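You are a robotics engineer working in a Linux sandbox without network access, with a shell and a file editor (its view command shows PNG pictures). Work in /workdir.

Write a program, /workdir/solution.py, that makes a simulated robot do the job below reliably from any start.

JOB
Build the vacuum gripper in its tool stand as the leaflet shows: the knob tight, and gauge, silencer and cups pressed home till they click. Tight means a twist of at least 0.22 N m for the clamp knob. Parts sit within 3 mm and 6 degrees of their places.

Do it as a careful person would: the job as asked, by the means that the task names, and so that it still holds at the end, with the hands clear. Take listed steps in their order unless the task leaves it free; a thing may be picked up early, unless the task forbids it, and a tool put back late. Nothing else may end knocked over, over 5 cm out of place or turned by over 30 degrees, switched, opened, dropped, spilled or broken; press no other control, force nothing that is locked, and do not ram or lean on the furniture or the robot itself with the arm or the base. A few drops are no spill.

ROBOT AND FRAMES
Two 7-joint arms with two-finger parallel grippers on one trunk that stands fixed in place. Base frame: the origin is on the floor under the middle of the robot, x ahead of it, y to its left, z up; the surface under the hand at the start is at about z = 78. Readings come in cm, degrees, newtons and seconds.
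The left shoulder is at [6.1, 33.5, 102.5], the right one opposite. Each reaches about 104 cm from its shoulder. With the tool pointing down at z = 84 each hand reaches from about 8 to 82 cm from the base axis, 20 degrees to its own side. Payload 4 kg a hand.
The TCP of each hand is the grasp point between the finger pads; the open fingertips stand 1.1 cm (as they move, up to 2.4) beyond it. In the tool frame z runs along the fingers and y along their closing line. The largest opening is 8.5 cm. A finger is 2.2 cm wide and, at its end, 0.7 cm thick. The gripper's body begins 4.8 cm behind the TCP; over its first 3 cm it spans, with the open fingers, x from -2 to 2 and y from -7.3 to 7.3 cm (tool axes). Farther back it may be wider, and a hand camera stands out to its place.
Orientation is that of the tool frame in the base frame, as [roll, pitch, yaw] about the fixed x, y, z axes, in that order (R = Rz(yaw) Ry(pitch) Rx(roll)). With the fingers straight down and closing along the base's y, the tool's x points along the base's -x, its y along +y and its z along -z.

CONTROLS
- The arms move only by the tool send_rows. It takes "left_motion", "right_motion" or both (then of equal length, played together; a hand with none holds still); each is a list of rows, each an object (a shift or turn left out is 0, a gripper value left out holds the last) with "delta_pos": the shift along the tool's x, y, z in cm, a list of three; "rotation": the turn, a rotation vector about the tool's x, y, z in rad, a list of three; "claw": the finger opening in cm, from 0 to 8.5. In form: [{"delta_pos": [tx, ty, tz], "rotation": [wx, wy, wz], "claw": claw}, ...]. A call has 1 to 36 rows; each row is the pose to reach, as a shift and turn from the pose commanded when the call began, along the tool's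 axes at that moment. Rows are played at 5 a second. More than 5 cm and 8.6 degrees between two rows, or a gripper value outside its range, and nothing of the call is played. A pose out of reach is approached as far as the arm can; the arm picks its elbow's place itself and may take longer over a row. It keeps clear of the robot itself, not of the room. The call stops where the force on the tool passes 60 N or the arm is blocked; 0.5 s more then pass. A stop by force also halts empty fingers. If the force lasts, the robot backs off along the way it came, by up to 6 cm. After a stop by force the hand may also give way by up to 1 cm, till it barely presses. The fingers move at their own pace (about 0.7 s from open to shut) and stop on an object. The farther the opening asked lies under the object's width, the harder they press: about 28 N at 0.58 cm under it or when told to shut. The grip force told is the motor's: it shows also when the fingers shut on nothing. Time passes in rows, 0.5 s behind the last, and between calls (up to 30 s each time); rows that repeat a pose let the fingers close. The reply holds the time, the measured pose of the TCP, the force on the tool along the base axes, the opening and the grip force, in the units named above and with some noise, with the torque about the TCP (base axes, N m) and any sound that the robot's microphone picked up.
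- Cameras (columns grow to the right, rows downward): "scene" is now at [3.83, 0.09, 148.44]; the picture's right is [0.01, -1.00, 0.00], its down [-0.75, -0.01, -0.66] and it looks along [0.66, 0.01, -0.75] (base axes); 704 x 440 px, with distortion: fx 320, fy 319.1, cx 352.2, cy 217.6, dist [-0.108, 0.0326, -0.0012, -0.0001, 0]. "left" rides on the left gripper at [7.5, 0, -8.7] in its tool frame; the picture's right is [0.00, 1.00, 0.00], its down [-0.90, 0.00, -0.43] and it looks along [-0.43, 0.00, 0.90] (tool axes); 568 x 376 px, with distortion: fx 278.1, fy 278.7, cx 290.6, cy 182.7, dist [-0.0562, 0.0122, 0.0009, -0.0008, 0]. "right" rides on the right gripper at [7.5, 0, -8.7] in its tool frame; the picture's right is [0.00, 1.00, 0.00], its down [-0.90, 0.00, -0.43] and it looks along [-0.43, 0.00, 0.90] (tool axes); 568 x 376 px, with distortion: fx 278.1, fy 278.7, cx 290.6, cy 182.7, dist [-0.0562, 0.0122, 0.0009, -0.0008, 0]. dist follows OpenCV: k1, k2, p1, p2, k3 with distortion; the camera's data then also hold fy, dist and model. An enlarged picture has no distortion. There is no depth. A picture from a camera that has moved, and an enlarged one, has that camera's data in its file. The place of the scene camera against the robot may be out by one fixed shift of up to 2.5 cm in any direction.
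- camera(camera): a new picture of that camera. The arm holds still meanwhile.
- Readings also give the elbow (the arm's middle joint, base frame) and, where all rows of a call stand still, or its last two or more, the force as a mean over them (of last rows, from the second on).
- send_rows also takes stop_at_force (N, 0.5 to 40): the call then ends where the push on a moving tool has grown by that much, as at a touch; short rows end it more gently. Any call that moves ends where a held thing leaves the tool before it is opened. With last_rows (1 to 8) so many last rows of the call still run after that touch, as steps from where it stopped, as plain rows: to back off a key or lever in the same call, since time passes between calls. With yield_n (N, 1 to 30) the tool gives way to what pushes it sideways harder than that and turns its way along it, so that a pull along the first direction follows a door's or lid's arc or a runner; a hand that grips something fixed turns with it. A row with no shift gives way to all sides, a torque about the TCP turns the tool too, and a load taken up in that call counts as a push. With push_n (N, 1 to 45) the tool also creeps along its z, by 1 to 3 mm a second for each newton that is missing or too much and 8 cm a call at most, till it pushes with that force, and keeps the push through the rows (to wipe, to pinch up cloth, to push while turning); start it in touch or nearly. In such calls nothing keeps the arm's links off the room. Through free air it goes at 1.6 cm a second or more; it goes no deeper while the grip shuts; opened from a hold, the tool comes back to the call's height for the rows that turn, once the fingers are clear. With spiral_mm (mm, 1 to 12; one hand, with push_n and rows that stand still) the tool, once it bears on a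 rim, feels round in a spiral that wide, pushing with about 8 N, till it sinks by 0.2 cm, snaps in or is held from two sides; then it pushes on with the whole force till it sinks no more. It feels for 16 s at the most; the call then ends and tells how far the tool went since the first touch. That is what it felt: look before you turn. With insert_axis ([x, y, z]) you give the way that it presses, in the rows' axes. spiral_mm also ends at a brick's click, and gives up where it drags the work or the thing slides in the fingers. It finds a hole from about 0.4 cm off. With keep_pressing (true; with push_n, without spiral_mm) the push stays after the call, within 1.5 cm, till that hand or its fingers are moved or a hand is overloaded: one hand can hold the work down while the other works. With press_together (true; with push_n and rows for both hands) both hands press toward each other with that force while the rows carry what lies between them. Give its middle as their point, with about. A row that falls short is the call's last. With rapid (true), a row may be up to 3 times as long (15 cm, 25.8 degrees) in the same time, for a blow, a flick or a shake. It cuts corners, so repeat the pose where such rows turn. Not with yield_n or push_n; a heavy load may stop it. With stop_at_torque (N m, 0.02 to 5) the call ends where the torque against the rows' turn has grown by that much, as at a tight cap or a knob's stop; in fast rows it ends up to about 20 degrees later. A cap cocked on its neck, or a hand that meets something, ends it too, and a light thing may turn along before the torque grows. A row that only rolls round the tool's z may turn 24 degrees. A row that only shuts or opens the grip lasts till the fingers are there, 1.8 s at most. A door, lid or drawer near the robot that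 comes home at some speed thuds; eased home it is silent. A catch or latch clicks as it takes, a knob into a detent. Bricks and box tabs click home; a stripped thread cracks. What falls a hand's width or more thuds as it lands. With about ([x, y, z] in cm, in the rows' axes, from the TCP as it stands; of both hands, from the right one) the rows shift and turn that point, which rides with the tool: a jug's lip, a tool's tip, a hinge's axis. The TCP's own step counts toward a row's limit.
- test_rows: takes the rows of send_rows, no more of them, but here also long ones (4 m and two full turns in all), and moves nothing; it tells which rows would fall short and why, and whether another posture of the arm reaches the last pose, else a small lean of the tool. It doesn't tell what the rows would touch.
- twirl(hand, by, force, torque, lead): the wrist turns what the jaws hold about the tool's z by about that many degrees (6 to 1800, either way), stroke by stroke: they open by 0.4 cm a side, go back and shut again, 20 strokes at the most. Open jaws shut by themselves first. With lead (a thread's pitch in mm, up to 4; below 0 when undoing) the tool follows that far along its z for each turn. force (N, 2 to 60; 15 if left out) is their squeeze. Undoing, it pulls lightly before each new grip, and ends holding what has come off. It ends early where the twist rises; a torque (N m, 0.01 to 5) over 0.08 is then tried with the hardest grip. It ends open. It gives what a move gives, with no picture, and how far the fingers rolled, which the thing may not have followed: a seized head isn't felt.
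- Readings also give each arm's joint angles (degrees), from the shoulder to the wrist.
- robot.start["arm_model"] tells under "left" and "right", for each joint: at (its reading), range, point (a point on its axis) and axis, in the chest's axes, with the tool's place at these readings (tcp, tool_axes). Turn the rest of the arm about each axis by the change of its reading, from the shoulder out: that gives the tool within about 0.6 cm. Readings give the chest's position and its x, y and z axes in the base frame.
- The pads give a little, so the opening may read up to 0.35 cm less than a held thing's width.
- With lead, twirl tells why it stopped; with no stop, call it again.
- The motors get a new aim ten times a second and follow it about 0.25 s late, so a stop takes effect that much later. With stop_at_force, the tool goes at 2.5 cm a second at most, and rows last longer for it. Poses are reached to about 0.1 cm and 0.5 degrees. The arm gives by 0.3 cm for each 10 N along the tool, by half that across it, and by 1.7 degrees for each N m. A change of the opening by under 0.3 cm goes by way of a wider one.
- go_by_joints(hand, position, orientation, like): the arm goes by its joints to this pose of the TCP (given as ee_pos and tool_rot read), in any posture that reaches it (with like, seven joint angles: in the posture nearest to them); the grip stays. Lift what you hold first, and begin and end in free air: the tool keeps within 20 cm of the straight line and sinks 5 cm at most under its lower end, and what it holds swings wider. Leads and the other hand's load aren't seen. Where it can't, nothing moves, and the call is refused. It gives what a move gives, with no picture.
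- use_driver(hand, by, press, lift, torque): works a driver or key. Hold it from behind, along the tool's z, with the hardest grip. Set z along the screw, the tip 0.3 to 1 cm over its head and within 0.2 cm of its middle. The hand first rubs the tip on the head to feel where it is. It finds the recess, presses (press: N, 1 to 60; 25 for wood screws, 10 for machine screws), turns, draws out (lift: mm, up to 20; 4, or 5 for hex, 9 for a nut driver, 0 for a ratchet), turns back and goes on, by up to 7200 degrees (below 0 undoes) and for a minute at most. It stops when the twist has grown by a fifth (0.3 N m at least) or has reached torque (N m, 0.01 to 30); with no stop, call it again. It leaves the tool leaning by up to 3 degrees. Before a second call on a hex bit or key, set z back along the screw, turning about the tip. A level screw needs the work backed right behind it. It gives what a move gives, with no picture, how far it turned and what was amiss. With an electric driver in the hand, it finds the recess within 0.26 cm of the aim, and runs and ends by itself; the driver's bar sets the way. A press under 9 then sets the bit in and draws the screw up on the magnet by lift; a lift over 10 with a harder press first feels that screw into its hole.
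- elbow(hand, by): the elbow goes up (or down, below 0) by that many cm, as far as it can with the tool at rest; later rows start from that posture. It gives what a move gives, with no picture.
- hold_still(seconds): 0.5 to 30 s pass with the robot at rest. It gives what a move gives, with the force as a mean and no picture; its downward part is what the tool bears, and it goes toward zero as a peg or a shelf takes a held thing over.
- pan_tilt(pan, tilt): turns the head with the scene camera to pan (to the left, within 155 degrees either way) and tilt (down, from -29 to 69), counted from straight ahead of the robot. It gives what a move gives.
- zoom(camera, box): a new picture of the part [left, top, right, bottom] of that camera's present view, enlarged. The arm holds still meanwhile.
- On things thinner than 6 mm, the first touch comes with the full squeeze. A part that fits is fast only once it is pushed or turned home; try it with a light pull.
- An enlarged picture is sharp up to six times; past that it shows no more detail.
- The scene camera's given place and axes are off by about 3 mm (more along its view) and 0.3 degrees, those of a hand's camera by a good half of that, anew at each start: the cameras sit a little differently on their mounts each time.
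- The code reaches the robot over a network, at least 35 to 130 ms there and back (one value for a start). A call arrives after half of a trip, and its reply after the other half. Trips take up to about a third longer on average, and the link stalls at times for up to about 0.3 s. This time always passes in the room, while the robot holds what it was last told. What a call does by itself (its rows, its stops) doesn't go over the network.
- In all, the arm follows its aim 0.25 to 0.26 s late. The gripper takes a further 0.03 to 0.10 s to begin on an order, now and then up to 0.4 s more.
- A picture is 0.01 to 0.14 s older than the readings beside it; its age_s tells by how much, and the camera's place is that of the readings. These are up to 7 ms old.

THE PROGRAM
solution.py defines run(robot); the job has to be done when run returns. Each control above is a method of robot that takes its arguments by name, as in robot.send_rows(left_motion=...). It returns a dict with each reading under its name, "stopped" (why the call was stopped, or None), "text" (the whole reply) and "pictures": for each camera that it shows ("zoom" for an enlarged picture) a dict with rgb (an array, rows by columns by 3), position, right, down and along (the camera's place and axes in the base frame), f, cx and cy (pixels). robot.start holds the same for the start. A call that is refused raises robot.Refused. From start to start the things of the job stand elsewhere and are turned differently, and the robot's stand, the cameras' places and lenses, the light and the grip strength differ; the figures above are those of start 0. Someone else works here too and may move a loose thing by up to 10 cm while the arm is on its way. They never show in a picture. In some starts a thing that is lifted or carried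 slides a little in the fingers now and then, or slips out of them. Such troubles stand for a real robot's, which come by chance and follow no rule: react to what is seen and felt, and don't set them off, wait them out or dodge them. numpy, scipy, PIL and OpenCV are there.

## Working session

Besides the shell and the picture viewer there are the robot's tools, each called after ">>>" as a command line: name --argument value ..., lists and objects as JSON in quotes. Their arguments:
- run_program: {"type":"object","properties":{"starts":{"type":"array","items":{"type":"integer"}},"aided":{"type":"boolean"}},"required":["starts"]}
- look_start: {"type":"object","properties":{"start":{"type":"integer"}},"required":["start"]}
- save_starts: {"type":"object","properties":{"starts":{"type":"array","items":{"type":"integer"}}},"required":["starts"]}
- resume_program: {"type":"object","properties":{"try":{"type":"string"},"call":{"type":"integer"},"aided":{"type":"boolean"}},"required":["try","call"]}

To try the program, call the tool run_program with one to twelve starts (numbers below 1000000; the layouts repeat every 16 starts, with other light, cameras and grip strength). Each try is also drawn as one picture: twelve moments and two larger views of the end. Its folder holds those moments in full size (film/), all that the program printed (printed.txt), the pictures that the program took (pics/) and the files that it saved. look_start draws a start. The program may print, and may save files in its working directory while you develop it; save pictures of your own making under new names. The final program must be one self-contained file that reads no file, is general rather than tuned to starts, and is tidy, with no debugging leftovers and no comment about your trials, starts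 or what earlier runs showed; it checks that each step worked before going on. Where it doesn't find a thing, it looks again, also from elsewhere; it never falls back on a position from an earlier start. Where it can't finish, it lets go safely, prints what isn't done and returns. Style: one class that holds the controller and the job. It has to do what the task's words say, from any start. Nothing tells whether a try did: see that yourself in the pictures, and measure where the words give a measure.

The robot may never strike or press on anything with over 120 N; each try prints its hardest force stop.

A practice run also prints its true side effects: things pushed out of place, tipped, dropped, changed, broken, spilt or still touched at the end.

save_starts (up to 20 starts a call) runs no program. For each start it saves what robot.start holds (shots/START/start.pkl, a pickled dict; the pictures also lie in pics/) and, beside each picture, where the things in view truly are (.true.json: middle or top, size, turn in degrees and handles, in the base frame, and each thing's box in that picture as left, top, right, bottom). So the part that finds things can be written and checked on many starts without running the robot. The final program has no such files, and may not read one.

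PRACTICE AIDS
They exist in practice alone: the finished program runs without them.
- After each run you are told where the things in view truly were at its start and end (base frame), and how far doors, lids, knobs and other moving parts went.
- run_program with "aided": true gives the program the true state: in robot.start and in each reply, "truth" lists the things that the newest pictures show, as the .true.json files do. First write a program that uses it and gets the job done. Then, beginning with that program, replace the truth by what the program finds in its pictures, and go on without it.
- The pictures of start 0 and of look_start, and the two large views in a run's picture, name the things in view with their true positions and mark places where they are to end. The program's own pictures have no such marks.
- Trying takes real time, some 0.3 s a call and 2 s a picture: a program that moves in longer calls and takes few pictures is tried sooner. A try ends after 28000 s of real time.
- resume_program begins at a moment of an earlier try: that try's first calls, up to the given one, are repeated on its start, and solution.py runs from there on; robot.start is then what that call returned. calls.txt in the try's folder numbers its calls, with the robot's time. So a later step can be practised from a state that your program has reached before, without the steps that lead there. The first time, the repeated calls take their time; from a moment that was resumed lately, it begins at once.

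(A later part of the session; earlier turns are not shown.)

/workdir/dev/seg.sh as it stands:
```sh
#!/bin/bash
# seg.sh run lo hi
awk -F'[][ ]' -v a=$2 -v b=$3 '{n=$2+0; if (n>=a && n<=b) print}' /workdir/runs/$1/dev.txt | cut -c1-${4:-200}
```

```bash
cd /workdir/dev; ./seg.sh 034_start249 455 520 190; echo; ./seg.sh 034_start251 172 250 190
```

```text
[458 1045s]   locate cup [74.59  4.42 85.8 ] y12.3 t0.0 moved [-0.02 -0.01  0.02] m0.97 c0.99
[458 1045s]   host black [ 0.   -0.02  0.  ] [ 0.   0.  -0.4] 0.89
[458 1045s]   seat error [0.   0.01 0.02] y-119.6 t0.0
[458 1045s] The suction cup is in its place.
[458 1045s] plan cup right c14.2 hold(0, 0, 2.4) take [ 72.3 -17.7  81.7] y-120 lean[ 26. -15.] -> seat [74.7 14.3 89.1] y-137 lean[ 20. -22.] (0.4s)
[463 1051s]   locate cup [ 72.62 -17.21  78.37] y-0.0 t0.0 moved [0.11 0.02 0.01] m0.95 c0.99
[463 1051s] plan cup right c13.9 hold(0, 0, 2.4) take [ 72.5 -17.7  81.7] y-105 lean[29. -8.] -> seat [74.7 14.3 89.1] y-137 lean[ 20. -22.] (0.4s)
[471 1065s]   grip [-0.02  0.07  0.13] [-7.4  0.  -0. ] [0.82 0.82 0.94 0.85 0.81 0.92 0.91] w 3.14 42.0
[471 1065s]   host orange [-0.   -0.05  0.  ] [0.  0.  0.3] 0.9
[471 1065s] plan cup right c7.8 hold(0, 0, 2.4) take [ 72.5 -17.7  81.7] y-105 lean[29. -8.] -> seat [74.6 14.4 89.2] y-150 lean[ 21. -23.] (0.0s)
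[474 1067s]   grip [0. 0. 0.] [-0.7  0.  -0.2] [0.88] w 3.14 41.7
[474 1067s]   host orange [-0.01  0.    0.  ] [ 0.   0.  -0.1] 0.88
[477 1071s] send_rows {'push_n': 9} ->  {}
[479 1074s] send_rows {'push_n': 9} ->  {}
[480 1076s]   insert False err [ 0.34  0.02 -0.25] F [3.  0.6 9.3] calls 6
[484 1080s]   grip [ 0.  0. -0.] [ 0.1  0.  -0. ] [0.92] w 3.14 41.7
[484 1080s]   host orange [ 0.02 -0.03  0.  ] [0.  0.  0.7] 0.78
[487 1083s] send_rows {'push_n': 9} ->  {}
[489 1086s] send_rows {'push_n': 9} ->  {}
[490 1089s]   insert False err [ 0.69  0.51 -0.06] F [3.9 1.1 9.9] calls 6
[494 1093s]   grip [ 0. -0. -0.] [-0.5  0.  -0.1] [0.93] w 3.14 41.6
[494 1093s]   host orange [0.02 0.06 0.  ] [0. 0. 0.] 0.8
[497 1096s] send_rows {'push_n': 9} ->  {}
[499 1099s] send_rows {'push_n': 9} ->  {}
[500 1102s]   insert False err [ 0.24  0.05 -0.4 ] F [2.5 0.3 8.2] calls 6
[500 1102s] Trouble: the suction cup does not go in.
[512 1122s] recovered cup [36. -0.] t0 1.70
[512 1122s] plan cup left c5.7 hold(0, 0, 2.4) take [36.1 -0.2 81.4] y-150 lean[ 3. -4.] -> seat [74.9 14.7 89.2] y163 lean[-1. -5.] (0.3s)
[519 1139s]   locate cup [36.17 -0.08 78.  ] y0.0 t0.3 moved [0.   0.03 0.07] m0.95 c0.99
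[519 1139s] plan cup left c2.7 hold(0, 0, 2.4) take [36.1 -0.1 81.4] y-150 lean[ 2. -4.] -> seat [74.9 14.7 89.2] y163 lean[-1. -5.] (0.2s)

[172 363s]   insert True err [-0.01 -0.05  0.11] F [-0.7  0.   0.4] calls 2
[177 367s]   locate black [56.24  6.76 82.63] y-59.9 t0.0 moved [ 0.01 -0.04  0.04] m0.84 c0.81
[177 367s]   host block [-0.    0.02  0.  ] [0.  0.  0.1] 0.98
[177 367s]   seat error [-0.05 -0.    0.04] y-179.7 t0.0
[177 367s] The black cross arm is in its place.
[177 367s] plan orange left c32.0 hold(-7.2, 0, 3.0) take [57.5 43.2 82.8] y-180 lean[-0. -1.] -> TABLE [34.3 -7.1 82.4] y10 lean[0. 0.] (10.8s)
[182 385s]   locate orange [57.66 36.02 78.39] y-89.9 t0.0 moved [ 0.07  0.07 -0.03] m0.95 c0.84
[182 385s] plan orange left c28.3 hold(-7.2, 0, 3.0) take [57.7 43.2 82.8] y-180 lean[-0.  0.] -> TABLE [36.6  6.2 82.4] y150 lean[0. 0.] (9.1s)
[190 408s]   grip [-0.09 -0.01  0.01] [ 0.   0.1 -0.2] [0.95] w 0.83 37.5
[193 414s] plan orange left c3.8 hold(4.3, 0, 0.9) take [30.9 -3.8 80.6] y60 lean[-0.  0.] -> seat [52.5  4.6 85.2] y30 lean[0. 0.] (0.4s)
[198 420s]   locate orange [32.97 -0.09 77.97] y-120.1 t0.0 moved [-0.02 -0.01 -0.07] m0.93 c0.85
[198 420s] plan orange left c3.5 hold(4.3, 0, 0.9) take [30.8 -3.8 80.6] y60 lean[-0.  0.] -> seat [60.   8.9 85.2] y-150 lean[0. 0.] (0.3s)
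[203 430s] Trouble: the orange cross arm slipped out of the fingers.
[210 438s] recovered sleeve [ 61. -10.] t0 1.75; sleeve [47. -6.] t0 1.75; sleeve [ 57. -21.] t0 1.74; cup [ 55. -12.] t0 1.72; knob [76. -2.] t0 1.72; sleeve [58. -6.] t0 1.70; gauge [ 68. 
[210 438s] plan orange left c3.6 hold(4.3, 0, 0.9) take [35.   3.5 80.6] y60 lean[-0. -0.] -> seat [52.5  4.6 85.2] y-150 lean[0. 0.] (0.5s)
[215 455s]   locate orange [32.84 -0.24 78.05] y59.8 t0.0 moved [ 0.   -0.04  0.03] m0.91 c0.88
[215 455s] plan orange left c3.4 hold(-4.3, 0, 0.9) take [30.7 -4.  80.7] y60 lean[ 0. -0.] -> seat [52.5  4.6 85.2] y30 lean[0. 0.] (0.3s)
[222 464s] send_rows {} -> stopped in row 9 (left hand): the held thing left the tool; the commanded pose is now the  {}
[222 467s] Trouble: the orange cross arm slipped out of the fingers.
[229 475s] recovered sleeve [ 61. -10.] t0 1.75; sleeve [47. -6.] t0 1.75; sleeve [ 57. -21.] t0 1.74; cup [ 55. -12.] t0 1.72; knob [76. -2.] t0 1.72; sleeve [58. -6.] t0 1.70; gauge [ 68. 
[229 475s] plan orange left c3.7 hold(-4.3, 0, 0.9) take [34.4  3.1 80.6] y61 lean[-0. -0.] -> seat [52.5  4.6 85.2] y-150 lean[0. 0.] (0.3s)
[234 490s]   locate orange [32.4  -0.68 78.01] y-118.7 t0.0 moved [ 0.   -0.04  0.  ] m0.92 c0.90
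[234 490s] plan orange left c3.5 hold(4.3, 0, 0.9) take [30.3 -4.5 80.6] y61 lean[ 0. -0.] -> seat [52.5  4.6 85.2] y30 lean[0. 0.] (0.3s)
[240 500s] elbow {'hand': 'left', 'by': 25} ->  {'left_ee_pos': [30.41, -4.53, 82.05]}
[243 505s]   grip [-0.03  0.02  0.01] [ 0.  -0.1  0.3] [0.89] w 2.2 37.3
[243 505s]   host black [ 0.01 -0.04  0.  ] [0.  0.  0.3] 0.85
[246 509s] send_rows {'push_n': 9} ->  {}
[246 511s]   insert True err [-0.01 -0.03  0.06] F [-3.9  1.7  7.8] calls 3
[247 512s]   STRAIGHTEN own-orange 1.0 F [-3.9  1.7  7.8] [-0.4 -1.2  4.3] went [0.01 0.07 0.01]
```

```bash
cd /workdir/dev; cat p6_class.py | sed -n 1,420p
```

```text
# ------------------------------------------------------------------------------------- the job

LEVEL_SLACK = (0.1, 0.1, 0.002, 0.01, 0.01, 1)  # how far a built part may be off its last measured pose
TALL = 12  # what stands higher above the table than this is no part of the job
SURE, FAINT = 1.0, 0.68  # a sighting's score above which it is seldom false, and below which it is seldom true
# Where the table is looked over; for a further search also with what turn of the hand and least score.
MIDDLE, SCAN_RANGE = (54, 0, 0), ((44, -44), (78, 44))
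STATIONS = ((46, 30), (72, 30), (72, 0), (46, 0), (46, -30), (72, -30))
LOOKOUTS = ([(x, y, 50, 0.85) for x, y in STATIONS]
            + [(x, y, 110, 0.72) for y in (44, 15, -15, -44) for x in (34, 56, 76)])


class GripperBuilder:
    """Drives the two arms through the job. A step that does not work out raises RuntimeError."""

    def __init__(self, robot):
        self.robot = robot
        self.state = robot.start
        self.hands = []
        for name in SIDE:
            shoulder = np.add(self.state['chest position'], self.state['arm_model'][name]['point'][1])
            hand = Bag(name=name, shoulder=shoulder, mount=MOUNT, balance=None, offsets=[], parked=False,
                       samples=1, width=8.5, load=None)
            hand.aim = self.tool(hand)
            self.hands.append(hand)
        self.floor = 78.0
        self.things = []
        self.built = {}
        self.seats = [Bag(part=part, host=host, offset=offset, thing=None)
                      for part in LEAFLET for host, offset in part.seats]
        self.clutter = np.zeros((0, 6))  # raised points of no known thing, each with the line that it was seen along
        self.trays = []
        self.overviews = {}
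        self.lookouts = list(LOOKOUTS)
        self.losses = []
        self.mirages = []
        self.rummaged = []
        self.failed_poses = []
        self.trail = [np.array(STATIONS[0])]
        self.heard = ''

    # ---- readings and moves

    def ask(self, control, **arguments):
        try:
            reply = getattr(self.robot, control)(**arguments)
        except self.robot.Refused as refusal:
            raise RuntimeError(f'{control} was refused: {refusal}') from None
        self.heard += str(reply.get('heard', ''))
        if 'left_ee_pos' in reply:
            self.state = reply
        return reply

    def reading(self, hand, name):
        return np.array(self.state[f'{hand.name}_{name}'], float)

    def tool(self, hand):
        turn = Rotation.from_euler('xyz', self.reading(hand, 'tool_rot'), degrees=True)
        return pose(self.reading(hand, 'ee_pos'), turn.as_rotvec(degrees=True))

    def resync(self, hand):
        """Estimates the commanded pose from the measured one and from how far the arm gives."""
        tool = self.tool(hand)
        force = self.reading(hand, 'contact_force') @ tool[:3, :3]
        give = -force * [0.015, 0.015, 0.038] if np.linalg.norm(force) > 3 else np.zeros(3)
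        hand.aim, hand.samples = tool @ pose(give), 0

    def play(self, hand, poses, width=None, **options):
        """Sends the poses as rows. Gives the reason if the call was stopped."""
        poses, stopped = list(poses), None
        while poses and not stopped:
            rows = rows_of(hand.aim, poses[:36])
            count = next((i for i, r in enumerate(rows) if np.linalg.norm(r['rotation']) > 2.9), len(rows))
            if width is not None:
                hand.width = rows[0]['claw'] = float(np.clip(width, 0, 8.5))
            stopped = self.ask('send_rows', **{f'{hand.name}_motion': rows[:count]}, **options)['stopped']
            hand.aim, poses = poses[count - 1], poses[count:]
            error = inverse(hand.aim) @ self.tool(hand)
            astray = np.linalg.norm(error[:3, 3]) > 0.5 or np.linalg.norm(turn_of(error)) > 1.5
            if stopped or astray or 'push_n' in options:
                self.resync(hand)
            elif np.linalg.norm(self.reading(hand, 'contact_force')) < 3:
                hand.samples = min(hand.samples + 1, 6)
                hand.aim = hand.aim @ pose(error[:3, 3] / hand.samples, turn_of(error) / hand.samples)
            if hand.load and not hand.width and self.reading(hand, 'width') < hand.load.hold.width / 2:
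                thing, hand.load = hand.load.thing, None
                self.forget(thing)
                self.trail.append(self.tool(hand)[:2, 3])
                raise RuntimeError(f'the {thing.part.name} slipped out of the fingers')
        return stopped

    def move(self, hand, goal, step=4.5, width=None, **options):
        return self.play(hand, between(hand.aim, goal, step) + [goal], width, **options)

    def set_fingers(self, hand, width):
        self.play(hand, [hand.aim], width)

    def can_follow(self, hand, poses):
        """Asks the robot whether the arm can pass through these poses."""
        picks = np.unique(np.linspace(0, len(poses) - 1, min(len(poses), 30)).round().astype(int))
        reply = self.ask('test_rows', **{f'{hand.name}_motion': rows_of(hand.aim, [poses[i] for i in picks])})
        return 'fall short' not in reply['text']

    def go_by_joints(self, hand, goal):
        """Brings the arm through free air to the goal, in its plain posture with the elbow up."""
        arm, azimuth = posture(hand, goal), bearing(hand, goal[:3, 3])
        self.ask('go_by_joints', hand=hand.name, position=goal[:3, 3].tolist(),
                 orientation=Rotation.from_matrix(goal[:3, :3]).as_euler('xyz', degrees=True).tolist(),
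                 like=[float(a) for a in (-SIDE[hand.name] * azimuth, 20, 0, 80, 0, arm.bend, arm.roll)])
        self.resync(hand)

    # ---- travel

    def off_rims(self, points):
        """These points, but for those on the trays' rims."""
        for tray in self.trays:
            points = points[(np.abs(off_rim(tray, points)) > 0.7) | (points[:, 2] > self.floor + 2.2)]
        return points

    def obstacles(self, left_out=None):
        """Points on everything that stands on the table."""
        skins = [carry(t.pose, t.model.skin) for t in self.things if t is not left_out]
        return np.vstack([self.off_rims(self.clutter[:, :3])] + [rim_of(tray) for tray in self.trays] + skins)

    def room(self, hand, tool, width, points, limit):
        """How far the hand and its load are from the points and from things of usual height, up to the limit."""
        bodies = [(hand_model(round(width, 1)), tool)]
        if hand.load:
            bodies.append((hand.load.thing.model, tool @ hand.load.grip))
        return min(min(gap(model, place, points, limit), carry(place, model.corners)[:, 2].min() - self.floor - 3.6)
                   for model, place in bodies)

    def route(self, hand, goal, height, pull):
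        """Up to the height, back by pull, across with the turn that keeps the last joint in its range,
        and down to the goal. Gives the rising, the level and the sinking poses."""
        tops = [shifted(p, (0, 0, height - p[2, 3])) for p in (hand.aim, goal)]
        a, d = [within_reach(hand, p) for p in tops]
        b, c = [within_reach(hand, shifted(p, (-np.clip(p[0, 3] - 45, 0, pull), 0, 0))) for p in tops]
        rolls = np.r_[self.reading(hand, 'joint angles')[6], posture(hand, [b] + between(b, c) + [goal]).roll]
        laps = SIDE[hand.name] * round(np.unwrap(rolls, period=360)[-1] / 360)
        across = [within_reach(hand, p) for p in between(b, c, 4.2, laps)]
        level = [p for u, v in zip([b] + across, across) for p in between(u, v, 4.9)]
        return between(hand.aim, a, 3), between(a, b) + level + between(c, d), between(d, goal, 3)

    def travel(self, hand, goal, width=None):
        """Goes to the goal, with the other hand out of the way."""
        for other in self.hands:
            if other is not hand:
                self.park(other)
        hand.parked = False
        self.follow(hand, goal, width)

    def way_to(self, hand, goal, width):
        """The lowest way to the goal that leaves room all round; None if the arm cannot follow it."""
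        points, ways, wanted = self.obstacles(hand.load and hand.load.thing), [], 1.4
        opening = max(float(self.reading(hand, 'width')), width or 0)
        for rise, pull in ((0, 0), (2, 0), (4, 0), (7, 0), (4, 14), (8, 14), (12, 0), (12, 20), (18, 25)):
            up, level, down = self.route(hand, goal, max(hand.aim[2, 3], goal[2, 3]) + rise, pull)
            probes = [p for a, b in zip(up[-1:] + level, level) for p in between(a, b, 2.3)]
            room = min(self.room(hand, p, opening, points, wanted) for p in probes)
            ways.append((room - 0.03 * len(ways), up + level + down + [goal]))
            if room >= wanted:
                break
        poses = max(ways, key=lambda way: way[0])[1]
        return poses if self.can_follow(hand, poses) else None

    def follow(self, hand, goal, width):
        """Goes to the goal. The arm's posture is put right first if it is odd, or if it bars the way."""
        if abs((self.reading(hand, 'elbow') - hand.shoulder) @ posture(hand, hand.aim).normal) > 7:
            self.ask('elbow', hand=hand.name, by=25)
        joints = self.reading(hand, 'joint angles')
        poses = joints[5] > 0 and abs(joints[4]) < 100 and self.way_to(hand, goal, width)
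        if not poses:
            self.unwind(hand)
            poses = self.way_to(hand, goal, width)
        if not poses or self.play(hand, poses, width) or np.linalg.norm(self.tool(hand)[:3, 3] - goal[:3, 3]) > 1.2:
            self.failed_poses.append(goal)
            raise RuntimeError(f'the {hand.name} hand did not get to {goal[:3, 3].round()}')

    def unwind(self, hand):
        """Raises the hand, draws it back from the far side of the table, and gives the arm its plain posture."""
        for height, back in ((15, 0), (24, ramp(hand.aim[0, 3] - 55))):
            rise = ramp(self.floor + height - hand.aim[2, 3])
            self.move(hand, within_reach(hand, shifted(hand.aim, (-back, 0, rise))), 3)
        self.go_by_joints(hand, hand_pose((44, 30 * SIDE[hand.name], self.floor + 26), 160 * SIDE[hand.name]))

    def park(self, hand):
        """Takes the hand to its own side, out of the other one's way."""
        if not hand.parked:
            side = SIDE[hand.name]
            yaw = side * np.clip(205 - self.reading(hand, 'joint angles')[6], 70, 340)
            self.follow(hand, hand_pose((38, 47 * side, self.floor + 23), yaw), None)
            hand.parked = True

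    # ---- looking

    def look(self, hand, at=None, radius=None):
        """An enlarged picture by the hand's camera: of a ball around a point, or of all above the fingers.
        The tool's place in it is the mean of the last reading and of what the camera's own data give."""
        camera = self.robot.start['pictures'][hand.name]
        size, tool = np.array(camera['rgb'].shape[1::-1]), self.tool(hand)
        middle, half = size * [0.5, 0.4], size * 0.4
        if radius:
            local = carry(inverse(tool @ hand.mount), at)
            half = size / 2 * np.clip(2 * camera['f'] * radius / local[2] / size[1], 1 / 6, 1)
            middle = np.clip([camera['cx'], camera['cy']] + camera['f'] * local[:2] / local[2], half, size - half)
        reply = self.ask('zoom', camera=hand.name, box=np.r_[middle - half, middle + half].tolist())
        view = view_of(reply['pictures']['zoom'])
        if hand.balance is None and not radius:
            table = np.median(view.image[:view.size[1] // 2].reshape(-1, 3), 0)
            hand.balance = np.float32(TABLE_COLOUR * table[1] / table)
        pictured = view.pose @ inverse(MOUNT)
        hand.offsets.append(pictured[:3, 3] - tool[:3, 3])
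        tool = shifted(pictured, -(hand.offsets[-1] + np.median(hand.offsets, 0)) / 2)
        view.tool, view.pose, view.balance = tool, tool @ hand.mount, hand.balance
        view.blockers = [(hand_model(round(float(self.reading(hand, 'width')), 1), False), tool)]
        return view

    def blockers(self, thing):
        """The other things near enough to hide some of this one."""
        return [(t.model, t.pose) for t in self.things if t is not thing
                and np.linalg.norm(t.pose[:3, 3] - thing.pose[:3, 3]) < t.model.radius + thing.model.radius + 5]

    def views_over(self, at, turn, radius=None):
        """Three pictures from high above a point: of a ball around it, or of the table."""
        hand, (x, y) = self.nearer_hand(at), np.clip(at[:2], *SCAN_RANGE)
        side, turn, views = SIDE[hand.name], min(turn, 250 - 2.5 * x), []
        centre = pose((x, y, self.floor), (0, 0, side * (ramp(side * bearing(hand, (x, y)) + 20) + turn)))
        for offset in ((-16, 5 * side, 33), (-16, -5 * side, 33), (-11, 0, 33)):
            goal = within_reach(hand, centre @ hand_pose(offset, 0, (0, -12, 0)))
            self.move(hand, goal) if views else self.travel(hand, goal, 8.5)
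            views.insert(0, self.look(hand, at, radius))
        return views

    def scan(self, x, y, turn=0):
        """Pictures of the table around a point, and the relief that they show."""
        views = self.views_over((x, y), turn)
        for view in views:
            view.free = free_pixels(view)
        points, at = relief(views[0], views[1:], self.floor), np.clip((x, y), *SCAN_RANGE)
        self.overviews[tuple(np.rint(at / 10))] = Bag(**{**vars(views[0]), 'slopes': None, 'tints': None})
        station = Bag(at=at, turn=turn, views=views, points=points[points[:, 2] > self.floor + 0.7])
        stale = in_core(station, self.clutter) & (self.clutter[:, 2] < self.floor + 7)
        rays = unit(station.points - views[0].pose[:3, 3])
        self.clutter = np.vstack([self.clutter[~stale], np.c_[station.points, rays]])
        self.trays = station.trays = trays_among(self.clutter[:, :3], self.floor)
        return station

    def digest(self, station, parts, least=0.95, lying=None):
        """Seeks these parts in a scan, one small kind also on its side."""
        chart = chart_of(station, self.floor)
        self.remap(station, [thing for part in parts for thing in sightings(chart, part, FAINT, part is lying)], least)

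    def remap(self, station, fresh, least):
        """Brings the map up to date with a scan and the things freshly sighted in it. Near a place where such
        a part was lost, less than the least score will do."""
        known = [t for t in self.things if t.seat or t.fast or not in_core(station, t.pose[:3, 3])
                 or agreement(t.model, t.pose, station.views, self.blockers(t), 0.1) > 0.45]
        for thing in fresh:
            thing.score -= self.doubt(thing)
        self.things = []
        for thing in sorted(known + fresh, key=lambda t: -t.score - 9 * t.fast):
            if any(thing is t for t in fresh):
                alike = [(t.model, t.pose) for t in self.things if t.part.colour == thing.part.colour and t.part.seats]
                likely = any(part is thing.part and np.linalg.norm(at - thing.pose[:2, 3]) < 15
                             for part, at in self.losses)
                if (thing.score < (FAINT if likely else least)
                        or colour_share(thing.model, thing.pose, station.views, thing.model.coats, alike, 5) < 0.2):
                    continue
            if thing.seat or not any(overlap(thing, t) or overlap(t, thing) for t in self.things):
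                self.things.append(thing)
                self.unclutter(thing)

    def rummage(self, part, station):
        """Looks closely at the nearest heaps in a scan that nothing on the map explains, at each one twice at
        the most. The part may have fallen there in any way."""
        points = self.off_rims(station.points)
        points = points[(points[:, 2] < self.floor + 9) & (np.linalg.norm(points[:, :2] - station.at, axis=1) < 22)]
        for thing in self.things:
            if thing.score > SURE:
                points = points[distance(thing.model, carry(inverse(thing.pose), points)) > 0.45]
        found = [heap for heap in heaps(part, station.views[0], points)
                 if sum(np.linalg.norm(at - heap[:3, 3]) < 2.5 for at in self.rummaged) < 2]
        for heap in sorted(found, key=lambda heap: np.linalg.norm(heap[:2, 3] - station.at))[:3]:
            if self.missing(part):
                self.rummaged.append(heap[:3, 3])
                views = self.views_over(heap[:3, 3], station.turn, part.model.radius + 2.5)
                sure = [(t.model, t.pose) for t in self.things if t.score > SURE]
                place, match = tumbled(part, heap, views, sure)
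                if match > 0.65:
                    self.remap(station, [thing_of(part, place, 0.8 + match)], SURE)

    def dismiss(self, thing):
        """Takes a sighting that was not borne out off the map, and doubts its like from then on."""
        self.mirages.append((thing.part, carry(thing.pose, thing.model.middle)))
        self.forget(thing)

    def doubt(self, thing):
        """Grows with each close look that has shown no such part at this place."""
        middle = carry(thing.pose, thing.model.middle)
        return 0.25 * sum(part is thing.part and np.linalg.norm(at - middle) < 2 for part, at in self.mirages)

    def unclutter(self, thing):
        """Drops the points that show this thing, also those whose depth was misjudged."""
        back = inverse(thing.pose)
        points, rays = carry(back, self.clutter[:, :3]), self.clutter[:, 3:] @ back[:3, :3].T
        near = np.linalg.norm(points - thing.model.middle, axis=1) < thing.model.radius + 3
        near[near] = np.any([distance(thing.model, points[near] + along * rays[near]) < 0.4
                             for along in np.arange(-2.5, 2.6, 0.5)], 0)
        self.clutter = self.clutter[~near]

    def forget(self, thing):
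        self.things = [t for t in self.things if t is not thing]

    def nearer_hand(self, at):
        """The free hand for a job at this point; one that is already out is preferred."""
        free = [hand for hand in self.hands if not hand.load]
        return min(free, key=lambda hand: np.linalg.norm(hand.shoulder[:2] - at[:2]) + 8 * hand.parked)

    def survey(self):
        """Finds the stand, gauges the cameras on it, and maps the parts."""
        for hand in self.hands:
            self.go_by_joints(hand, hand_pose((38, 47 * SIDE[hand.name], self.floor + 26), 70 * SIDE[hand.name]))
            hand.parked = True
        x, y, turn = MIDDLE
        for lookout in LOOKOUTS:
            self.digest(self.scan(x, y, turn), [STAND], 0.8)
            x, y, turn, _ = lookout
            if self.things:
                stand = self.things[0]
                if self.calibrate(stand):
                    break
                self.dismiss(stand)
                x, y = stand.pose[:2, 3]
        else:
            raise RuntimeError('the tool stand was not found')
        stand.seat, stand.score = True, np.inf
        self.things, self.built, self.overviews, self.clutter = [stand], {'stand': stand}, {}, self.clutter[:0]
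        for x, y in STATIONS:
            self.digest(self.scan(x, y), LEAFLET)

    def calibrate(self, stand):
        """Measures the stand and each camera's mount by views from all round, and the stand's height by touch.
        Tells whether all the views show the stand as it should be."""
        hands = sorted(self.hands, key=lambda h: np.linalg.norm(h.shoulder - stand.pose[:3, 3]))
        for hand in hands:
            views = self.views_round(hand, stand)
            for rise in (1.0, 0.002) if hand is hands[0] else (0.002,):
                place, mount = fit_mount(stand.model, upright(stand.pose, self.floor), views, rise)
                match, reversed_match = [agreement(stand.model, place @ spin(a), views) for a in STAND.facings]
                if match < max(0.72, reversed_match):
                    return False
                stand.pose, hand.mount = place, mount
                if rise == 1.0:
                    self.feel_floor(hand, stand)
        return True

    def views_round(self, hand, stand):
        top, points, views = carry(stand.pose, (0, 0, 1.6)), self.obstacles(), []
        for turn, pitch, away in ((30, -15, 28), (70, 0, 19), (160, 0, 19), (250, 0, 19), (250, 15, 30)):
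            tool = hand_pose((0, 0, 0), bearing(hand, top) + SIDE[hand.name] * turn) @ pose(turn=(0, pitch, 0))
            goals = [within_reach(hand, shifted(tool, top - carry(tool @ MOUNT, (0, 0, away + more))), top)
                     for more in (0, 4, 8, 12)]
            self.travel(hand, max(goals, key=lambda goal: self.room(hand, goal, 8.5, points, 2.5)))
            views.append(self.look(hand, top, 8.5))
        return views

    def feel_floor(self, hand, stand):
        """Touches the top of the stand with the shut fingers, to learn the height of the table."""
        spots = carry(stand.pose, [(-5.5, 0.5, 1.6), (5.5, 0.5, 1.6)])
        spot = min(spots, key=lambda p: np.linalg.norm(p - hand.shoulder))
        tool = within_reach(hand, hand_pose(spot + 10 * UP, hand_terms(hand.aim)[3]), spot)
        self.travel(hand, tool, 0)
        tips = corners((-1.12, 1.12), (-0.7, 0.7), (fingertip(0),))
        drop = carry(tool, tips)[:, 2].min() - spot[2]
        if self.move(hand, shifted(tool, -(drop + 0.8) * UP), 0.4, stop_at_force=4):
            self.move(hand, shifted(hand.aim, -0.15 * UP))
            felt = carry(self.tool(hand), tips)[:, 2].min() - 1.6
        else:
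            felt = np.inf
        self.floor = felt if abs(felt - stand.pose[2, 3]) < 0.5 else stand.pose[2, 3]
        self.move(hand, tool)

    def search(self, part):
        """Goes on looking the table over, from other sides and farther out, till such a part is found."""
        while not self.loose(part):
            if not self.lookouts:
                raise RuntimeError(f'no {part.name} was found')
            x, y, turn, least = self.lookouts.pop(0)
            self.seek(part, self.scan(x, y, turn), least)

    def seek(self, part, station, least=0.95):
        """Takes in a scan. A part that is still missing is sought more closely if it may have fallen, or if
        plain looking has not found it."""
        if np.abs(station.at - self.built['stand'].pose[:2, 3]).max() < 20:
            self.follow_stand(station)
        self.digest(station, self.wanted(), least, None if part.model.long else part)
        if self.missing(part) and (least < 0.8 or any(lost is part for lost, _ in self.losses)):
            self.rummage(part, station)

    def follow_stand(self, station):
        """If the scan shows that the stand has been moved, moves it on the map with all that is built on it."""
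        stand, work = self.built['stand'], [thing for thing in self.things if thing.seat]
        before = agreement(stand.model, stand.pose, station.views, self.blockers(stand), 0.05)
        for seen in sightings(chart_of(station, self.floor), STAND, 0.7) if before < 0.6 else ():
            change = upright(seen.pose, self.floor) @ inverse(stand.pose)
            blockers = [(thing.model, change @ thing.pose) for thing in work if thing is not stand]
            place, match = fit(stand.model, change @ stand.pose, station.views, LEVEL_SLACK, blockers)
            if match > max(before + 0.15, 0.6):
                change = upright(place, self.floor) @ inverse(stand.pose)
                for thing in work:
                    thing.pose = change @ thing.pose
                print('The tool stand has been moved.')
                break
        for thing in work:
            self.unclutter(thing)

    def measure(self, hand, thing):
        """Measures the thing, and the seats that it is close to, in two close views. Tells whether it is there."""
        at, radius = carry(thing.pose, thing.model.middle), max(thing.model.radius + 1.2, 3.8)
```

```bash
cd /workdir/dev; cat p6_class.py | sed -n 420,900p
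```

```text
        at, radius = carry(thing.pose, thing.model.middle), max(thing.model.radius + 1.2, 3.8)
        views, points = [self.look(hand, at, radius)], self.obstacles()
        sides = [within_reach(hand, hand.aim @ pose((0, side, -1)), at) for side in (-5, 5)]
        self.move(hand, max(sides, key=lambda tool: self.room(hand, tool, hand.width, points, 2.5)))
        views.append(self.look(hand, at, radius))
        blockers = self.blockers(thing)
        place, match = locate(thing.part, thing.pose, views, blockers)
        if match < 0.55 or colour_share(thing.model, place, views, thing.model.coats, blockers) < 0.12:
            return False
        thing.pose, thing.score = place, max(thing.score, 1.3)
        self.unclutter(thing)
        for seat in self.open_seats(thing.part):
            if np.linalg.norm(self.seat_pose(seat)[:2, 3] - place[:2, 3]) < 1:
                self.measure_host(seat, views)
        return True

    def measure_host(self, seat, views):
        """Measures the part that bears the seat, which may have turned within its play. Tells whether it, or
        else the stand, is seen where it was."""
        host, stand = self.built[seat.host], self.built['stand']
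        for turn in (0, -2.5, 2.5, -5, 5):
            place, match = fit(host.model, host.pose @ spin(turn), views, LEVEL_SLACK, self.blockers(host), 0.25)
            if match > 0.5 + 0.04 * abs(turn):
                host.pose = upright(place, host.pose[2, 3])
                return True
        return agreement(stand.model, stand.pose, views, self.blockers(stand), 0.12) > 0.5

    def measure_grip(self, hand, view, least):
        """Measures how the held part sits in the fingers. It is taken to have slid or tipped along the pads
        only if that fits the view clearly better."""
        def refit(starts, along, deep, tip, reach):
            slack = (along, 0.03 + 0.02 * rock, deep, 0.2 + rock, tip, 3)
            return max((fit(model, start, [view], slack, (), reach, view.tool) for start in starts), key=lambda f: f[1])

        def moved(shift, tip, side):
            return view.tool @ pivot @ pose(shift, (side, tip, 0)) @ inverse(pivot) @ load.grip

        load = hand.load
        model, rock, pivot = load.thing.model, load.hold.rock, pose(carry(load.grip, load.hold.at))
        pitch, sides = 3 if model.radius > 4 else 0.02, (0, -1.5 * rock, 1.5 * rock) if rock else (0,)
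        held = [moved((0, 0, 0), 0, side) for side in sides]
        place, match = refit(held[:1], 0.05, 0.03, pitch, 0.2)
        if match < 0.85:
            slid = [refit(held, 0.3, 0.8, tip, 0.7) for tip in (pitch, 15)]
            if max(match, slid[0][1], slid[1][1]) < 0.6 + 0.04 * rock:
                slides = corners(np.arange(-1.2, 1.3, 0.3), (0,), np.arange(-0.3, 1.6, 0.3))
                starts = [moved(shift, tip, side) for shift in slides for tip in range(-30, 31, 5) for side in sides]
                starts.sort(key=lambda start: -agreement(model, start, [view], (), 0.1))
                slid.append(refit(starts[:4], 0.3, 0.3, 5, 0.3))
            place, match = max([(p, m - 0.08 * i) for i, (p, m) in enumerate([(place, match), *slid])],
                               key=lambda f: f[1] - 0.4 * spill(load.thing.part, f[0], [view]))
        if match < least:
            raise RuntimeError(f'the {load.thing.part.name} does not sit in the fingers as it should')
        load.thing.pose, load.grip = place, inverse(view.tool) @ place

    # ---- planning

    def open_seats(self, part):
        return [seat for seat in self.seats if seat.part is part and not seat.thing and seat.host in self.built]

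    def seat_pose(self, seat):
        return self.built[seat.host].pose @ seat.offset

    def wanted(self):
        return [part for part in LEAFLET if any(seat.part is part and not seat.thing for seat in self.seats)]

    def loose(self, part):
        """The surest sightings of such parts, no more than are needed."""
        return [thing for thing in self.things if thing.part is part and not thing.seat][:len(self.open_seats(part))]

    def missing(self, part):
        return sum(thing.score > SURE for thing in self.loose(part)) < len(self.open_seats(part))

    def seat_goals(self, thing):
        """The poses at which the thing may go in, or the one at which it has begun to. The gauge is to
        face as in the leaflet if it can."""
        part, goals = thing.part, []
        for seat in self.open_seats(part):
            for turn in part.turns:
                place = self.seat_pose(seat) @ spin(turn)
                error = inverse(place) @ thing.pose
                begun = (np.hypot(*error[:2, 3]) < 0.4 and error[2, 3] < part.entry
                         and np.linalg.norm(turn_of(error)) < 9)
                goals.append(Bag(seat=seat, turn=spin(turn), pose=place, rise=part.entry + 1.5, begun=begun,
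                                 cost=15 * (part.kind == 'gauge' and turn != 0)))
        return [goal for goal in goals if goal.begun] or goals

    def table_goals(self, thing):
        """The poses at which the thing may be set down on bare table, to be taken anew. A tipped thing is
        to be turned toward upright on the way, if the hand has room for that, or else laid with its top away
        from the robot: so it is handy, and cannot roll to the table's near edge."""
        model, points, tilt = thing.model, self.obstacles(thing), tilt_of(thing.pose)
        rests = [(0, 14)] if tilt < 45 else [(0, 14), (90, 60)] if tilt < 112 else [(90, 20), (180, 75)]
        if 0 < thing.part.rights < tilt:
            rests.append((thing.part.rights, 16))
        axis, spots = unit(np.cross(thing.pose[2, :3] - (1e-6, 0, 0), UP)), []
        for x in (33, 37, 42, 48):
            for y in range(-24, 25, 4):
                foot = np.vstack([circle(r, self.floor, (x, y)) for r in np.arange(0, min(model.radius, 3) + 0.8, 0.3)])
                free = np.linalg.norm(points[:, :2] - (x, y), axis=1).min() - model.radius
                spots.append((ramp(4 - free) * 3 + 20 * self.roughness(foot) + 0.1 * abs(y), x, y))
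        places = [(cost + more, pose((x, y, self.floor), (0, 0, turn)) @ resting(model, tip * axis))
                  for cost, x, y in sorted(spots)[:4] for tip, more in rests for turn in range(0, 360, 20)]
        return [Bag(seat=None, pose=place, rise=3, begun=False, cost=cost + 8 * (np.hypot(*place[:2, 2]) - place[0, 2]))
                for cost, place in places]

    def roughness(self, points):
        """From 0, where the scans show plain table at these points, to 1."""
        shares = [1.0]
        for view in self.overviews.values():
            if in_sight(view, points, []).all():
                colours = sample(view.image, project(view, points)[None])[0] * view.balance
                odd = np.abs(np.log((colours + 5) / (np.median(colours[:, 1]) * TABLE_COLOUR + 5))).max(1) > 0.22
                shares.append(min(10 * odd.mean(), 1))
        return min(shares)

    def crowding(self, tool, width, place, thing, points):
        """The cost of how near the hand comes to things as it takes or leaves the thing at this place."""
        shut, model = hand_model(round(width, 1)), hand_model(round(width + PLAY, 1))
        base = carry(place, thing.model.corners)[:, 2].min()
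        points, tools = points[points[:, 2] > base + 0.1], [tool @ pose((0, 0, -back)) for back in (0, 3.5, 7)]
        low, tall = points[points[:, 2] < self.floor + TALL], points[points[:, 2] >= self.floor + TALL]
        clear = min(gap(model, tool, tall, 2.7) for tool in tools)
        if clear < 0.7:
            return np.inf
        room = min(clear - 1.5, gap(shut, tool, low, 1.2), *[gap(model, tool, low, 1.2) for tool in tools],
                   3 * gap(model, tool, carry(place, thing.model.skin), 1),
                   3 * (carry(tool, model.corners)[:, 2].min() - base + 0.4))
        return 5 * ramp(1.2 - room) ** 2 + 40 * ramp(0.3 - room) + 15 * (room < 0.1)

    def distrust(self, tools):
        """The cost of tool poses that are like one which has failed before, and go as deep."""
        cost = np.zeros(tools.shape[:-2])
        for failed in self.failed_poses:
            change = inverse(failed) @ tools
            near = (np.linalg.norm(change[..., :2, 3], axis=-1) < 3.5) & (change[..., 2, 3] > -0.4)
            cost += 12 * (near & (change[..., 0, 0] > 0.93))
        return cost

    def best_plan(self, hand, takes, goals, bound=np.inf):
        """The cheapest pair of a grasp of one thing and a goal for this hand, if it costs less than the bound."""
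        thing = takes[0].thing
        costs = np.array([take.cost for take in takes])
        if not hand.load:
            tools = np.array([take.tool for take in takes])
            turn = np.abs(posture(hand, tools).roll - self.reading(hand, 'joint angles')[6])
            costs = costs + strain(hand, tools, 1.5) + self.distrust(tools) + 3 * hand.parked + 0.005 * turn
        takes, costs = [take for take, cost in zip(takes, costs) if cost < bound], costs[costs < bound]
        if not takes:
            return None
        puts = np.array([goal.pose for goal in goals]) @ inverse(np.array([take.grip for take in takes]))[:, None]
        costs = costs[:, None] + strain(hand, puts, goals[0].rise) + self.distrust(puts) + [g.cost for g in goals]
        if goals[0].seat:
            costs[[not take.hold.final for take in takes]] = np.inf
        points, at_put, best = self.obstacles(thing), {}, None
        for i, j in zip(*np.unravel_index(np.argsort(costs, axis=None), costs.shape)):
            if costs[i, j] >= bound - 0.3:
                break
            take, goal, put, key = takes[i], goals[j], puts[i, j], puts[i, j].round(1).tobytes()
            if take.crowding is None:
                take.crowding = self.crowding(take.tool, take.hold.width, thing.pose, thing, points)
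            if costs[i, j] + take.crowding < bound:
                if key not in at_put:
                    at_put[key] = self.crowding(put, take.hold.width, goal.pose, thing, points)
                if costs[i, j] + take.crowding + at_put[key] < bound:
                    bound = costs[i, j] + take.crowding + at_put[key]
                    best = Bag(hand=hand, take=take, goal=goal, cost=bound)
        return best

    def plan(self, things, hands):
        """The best way to bring one of the things to a seat, or else to a place where it is easier to take."""
        best = Bag(cost=140, hand=None)
        offers = [(thing, [hands[0].load] if hands[0].load else grasps(thing)) for thing in things]
        for direct in (True, False):
            for thing, takes in offers:
                if direct or best.cost > 20:
                    goals = self.seat_goals(thing) if direct else self.table_goals(thing)
                    for goal in goals:
                        goal.cost += 40 * ramp(1.2 - thing.score) + (0 if direct else 6 + 15 * thing.moves)
                    for hand in hands:
                        best = self.best_plan(hand, takes, goals, best.cost) or best
        if not best.hand:
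            raise RuntimeError(f'no way was found to move the {things[0].part.name}')
        return best

    # ---- handling

    def hover(self, hand, take):
        self.travel(hand, within_reach(hand, take.tool @ pose((0, 0, -7)), take.tool[:3, 3]), take.hold.width + PLAY)

    def pick(self, hand, take):
        """Closes the fingers on the thing."""
        name, width = take.thing.part.name, take.hold.width
        self.hover(hand, take)
        above = hand.aim
        blocked = self.move(hand, take.tool, 0.6, stop_at_force=5)
        blocked = blocked and np.linalg.norm(self.tool(hand)[:3, 3] - take.tool[:3, 3]) > 0.3
        if not blocked:
            miss = inverse(self.tool(hand)) @ take.tool
            self.set_fingers(hand, 0)
            if 0.78 * width < self.reading(hand, 'width') < width + 0.14:
                take.grip = pose(miss[:3, 3] * [1, 0, 1], turn_of(miss) * [0, 1, 0]) @ take.grip
                hand.load, take.crowding, take.thing.fast, self.rummaged = take, 0, False, []
                return
            self.set_fingers(hand, width + PLAY)
        self.failed_poses.append(take.tool)
        self.move(hand, above, 2)
        raise RuntimeError(f'the hand was stopped above the {name}' if blocked else f'the {name} was not gripped')

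    def release(self, hand):
        load, hand.load = hand.load, None
        load.thing.pose = self.tool(hand) @ load.grip
        self.set_fingers(hand, max(load.hold.width + PLAY, float(self.reading(hand, 'width'))))
        self.draw_back(hand, load.thing)

    def draw_back(self, hand, thing):
        back = [within_reach(hand, hand.aim @ pose((0, 0, -d)), thing.pose[:3, 3]) for d in (3, 7)]
        self.play(hand, between(hand.aim, back[0], 1) + between(*back, 2) + back[1:])

    def bring(self, hand, goal, least):
        """Carries the load over its goal and measures both again. Gives the goal, which is chosen anew if
        the load has slid in the fingers or the stand has been moved."""
        load = hand.load
        self.move(hand, shifted(hand.aim, 1.5 * UP), 0.5, stop_at_force=12)
        for _ in range(3):
            self.trail.append(goal.pose[:2, 3])
            self.travel(hand, shifted(goal.pose @ inverse(load.grip), goal.rise * UP))
            before, middle = load.grip, carry(self.tool(hand) @ load.grip, load.thing.model.middle)
            view = self.look(hand, middle - goal.rise / 2 * UP, max(load.thing.model.radius + 1, 5))
            self.measure_grip(hand, view, least)
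            slide = before @ inverse(load.grip)
            if goal.seat and not self.measure_host(goal.seat, [view]):
                self.follow_stand(self.scan(*self.built['stand'].pose[:2, 3]))
            elif np.linalg.norm(slide[:3, 3]) < 0.6 and np.linalg.norm(turn_of(slide)) < 4:
                goal.pose = self.seat_pose(goal.seat) @ goal.turn if goal.seat else goal.pose
                return goal
            goal = self.plan([load.thing], [hand]).goal
        raise RuntimeError(f'the {load.thing.part.name} could not be lined up with its place')

    def set_down(self, hand, goal):
        thing = hand.load.thing
        self.move(hand, shifted(goal.pose @ inverse(hand.load.grip), -1.0 * UP), 0.3, stop_at_force=4)
        self.release(hand)
        thing.moves += 1

    def insert(self, hand, goal):
        """Lets the load down into its seat, feeling for the way if it meets a rim. Tells whether it is home."""
        def home():
            if part.clicks:
                return 'snap' in self.heard and height() < 0.4
            return height() < 0.3 + THREAD_TRAVEL * (part.kind == 'knob')

        def height():
            return self.tool(hand)[2, 3] - seated[2, 3]

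        part, seated = hand.load.thing.part, goal.pose @ inverse(hand.load.grip)
        down = (-UP @ seated[:3, :3]).tolist()
        if height() > part.entry + 0.6:
            self.move(hand, shifted(seated, (part.entry + 0.4) * UP), 1.0, stop_at_force=8)
        self.heard = ''
        stopped = self.move(hand, shifted(seated, -0.6 * UP), 0.3, stop_at_force=8)
        if not stopped and height() < -0.45 and np.linalg.norm(self.reading(hand, 'contact_force')) < 2.5:
            return False
        for second in (False, True):
            feel = {'spiral_mm': 3} if second and (height() > 0.6 or not part.clicks) else {}
            if not home():
                self.play(hand, [hand.aim] * 4, push_n=9, insert_axis=down, **feel)
            if not home():
                self.move(hand, shifted(self.tool(hand), -(height() + 0.6) * UP), 0.3, stop_at_force=8)
        return home()

    def tighten(self, knob):
        """Turns the knob down its stud till the twist rises, with the hand that can stand most upright over it.
        A hand that has to lean creeps up the knob, so it is set right more often. Gives the hand."""
        def over(hand, rise=0):
            yaw = bearing(hand, centre) + 180 if hand.parked else hand_terms(hand.aim)[3]
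            return within_reach(hand, hand_pose(centre + (fingertip(way.width) - way.depth + rise) * UP, yaw), centre)

        way = KNOB_HOLDS[0]
        centre = carry(knob.pose, way.at)
        hand = min(self.hands, key=lambda hand: tilt_of(over(hand) @ DOWN) + 0.7 * hand.parked)
        if hand.parked:
            self.travel(hand, over(hand, 8), way.width + PLAY)
        turn = round(800 / (1 + 0.3 * tilt_of(over(hand) @ DOWN)))
        for _ in range(4800 // turn):
            self.move(hand, over(hand), 0.6, stop_at_force=8)
            stopped = self.ask('twirl', hand=hand.name, by=turn, force=15, torque=TIGHT, lead=THREAD_LEAD)['stopped']
            self.resync(hand)
            self.set_fingers(hand, way.width + PLAY)
            knob.fast = 'torque' in (stopped or '')
            if knob.fast:
                break
        self.draw_back(hand, knob)
        return hand

    def straighten(self, hand, seat):
        """Turns the seated load, or the cross arm on whose nipple it is, back within its play if it is out of
        square with the stand."""
        thing, tool = hand.load.thing, self.tool(hand)
        thing.pose = tool @ hand.load.grip
        if thing.part.kind in ('sleeve', 'cup'):
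            thing = self.built[seat.host]
        error = (heading(inverse(self.built['stand'].pose) @ thing.pose) + 22.5) % 45 - 22.5
        square = thing.pose @ spin(-error)
        if 0.9 < abs(error) < 7 and not self.move(hand, square @ inverse(thing.pose) @ tool, 0.1, stop_at_force=8):
            thing.pose = square

    def claim(self, thing):
        """Counts the thing as built in if it sits in an open seat, and is fast there if it has to be."""
        part = thing.part
        for seat in self.open_seats(part) if thing.fast or not (part.clicks or part.kind == 'knob') else ():
            place = self.seat_pose(seat)
            error = inverse(place) @ thing.pose
            turn = 0 if part.turns is ANY_TURN else min((wrap(heading(error) - t) for t in part.turns), key=abs)
            low = abs(error[2, 3]) < (0.5 if thing.fast else 0.25)
            if low and np.hypot(*error[:2, 3]) < 0.3 and tilt_of(error) < 5 and abs(turn) < 4.5:
                thing.pose = place @ pose((*error[:2, 3], 0), (0, 0, turn))
                thing.seat, thing.score, seat.thing, self.built[part.kind] = seat, np.inf, thing, thing
                print(f'The {part.name} is in its place.')
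                return True
        return False

    def approach(self, part):
        """Goes over the handiest of the sighted parts and measures it. A sighting that cannot be borne out
        is dropped, and doubted from then on."""
        self.search(part)
        things, absent = self.loose(part), False
        try:
            plan = self.plan(things, self.hands)
            things = [plan.take.thing]
            self.hover(plan.hand, plan.take)
            absent = not self.measure(plan.hand, things[0])
            if absent:
                raise RuntimeError(f'the {part.name} is not where it was seen')
            return things[0]
        finally:
            self.trail = [thing.pose[:2, 3] for thing in things]
            for thing in things:
                if absent or thing.score <= SURE:
                    self.dismiss(thing)

    def install(self, part):
        """Brings one part of this kind to a seat, or a step nearer to that."""
        self.let_go()
        thing = self.approach(part)
        if self.claim(thing):
            return
        plan = self.plan([thing], self.hands)
        hand, goal = plan.hand, plan.goal
        self.pick(hand, plan.take)
        for again in range(3):
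            if again or not goal.begun:
                goal = self.bring(hand, goal, 0.7 if again else 0.3)
            if not goal.seat:
                self.set_down(hand, goal)
                return
            if self.insert(hand, goal):
                break
        else:
            raise RuntimeError(f'the {part.name} does not go in')
        thing.fast = part.kind != 'knob'
        if part.kind not in ('knob', 'gauge', 'silencer'):
            self.straighten(hand, goal.seat)
        self.release(hand)
        thing.pose = self.seat_pose(goal.seat) @ goal.turn
        if part.kind == 'knob':
            hand = self.tighten(thing)
        if not (self.measure(hand, thing) and self.claim(thing)):
            raise RuntimeError(f'the {part.name} is not seen in its place')

    def let_go(self):
        """Sets down on bare table whatever a hand still holds."""
        for hand in self.hands:
            if hand.load:
                plan = self.best_plan(hand, [hand.load], self.table_goals(hand.load.thing))
                if plan:
                    self.travel(hand, shifted(plan.goal.pose @ inverse(hand.load.grip), 4 * UP))
                    self.trail.append(plan.goal.pose[:2, 3])
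                self.move(hand, shifted(hand.aim, (self.floor - hand.aim[2, 3]) * UP), 0.4, stop_at_force=4)
                self.release(hand)

    def recover(self, part):
        """Frees the hands and looks again at the places where the last step has been. A part that is not
        seen there may have fallen into the seat under it."""
        self.let_go()
        seen, last = [], self.trail[-1]
        self.losses += [(part, at) for at in self.trail]
        for at in self.trail[::-1] + [np.mean(self.trail, 0)]:
            if not seen or (self.missing(part) and np.linalg.norm(np.array(seen) - at, axis=1).min() > 8):
                self.seek(part, self.scan(*at))
                seen.append(at)
        if self.missing(part):
            self.lookouts[:0] = [(*at, turn, 0.9) for turn in (60, 120) for at in seen]
        for seat in self.open_seats(part):
            guess = thing_of(part, self.seat_pose(seat), SURE)
            if self.missing(part) and np.linalg.norm(guess.pose[:2, 3] - last) < 4 and self.doubt(guess) < 0.3:
                self.things.insert(0, guess)
                self.unclutter(guess)

    def attempt(self, step, *arguments):
        """Runs the step and tells whether it worked out."""
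        try:
            step(*arguments)
        except Exception as error:
            print(f'Trouble: {error}.')
            return False
        return True

    def build(self):
        self.survey()
        for part in LEAFLET:
            self.lookouts, self.rummaged = list(LOOKOUTS), []
            for _ in range(2 * len(part.seats) + 10):
                if self.open_seats(part) and not self.attempt(self.install, part):
                    self.attempt(self.recover, part)
            if self.open_seats(part):
                raise RuntimeError(f'the {part.name} could not be put in')

    def run(self):
        self.attempt(self.build)
        self.attempt(self.let_go)
        for hand in self.hands:
            self.attempt(self.park, hand)
        missing = [seat.part.name for seat in self.seats if not seat.thing]
        print(f'Not done: {", ".join(missing)}.' if missing else 'The vacuum gripper is built.')


def run(robot):
    GripperBuilder(robot).run()
```

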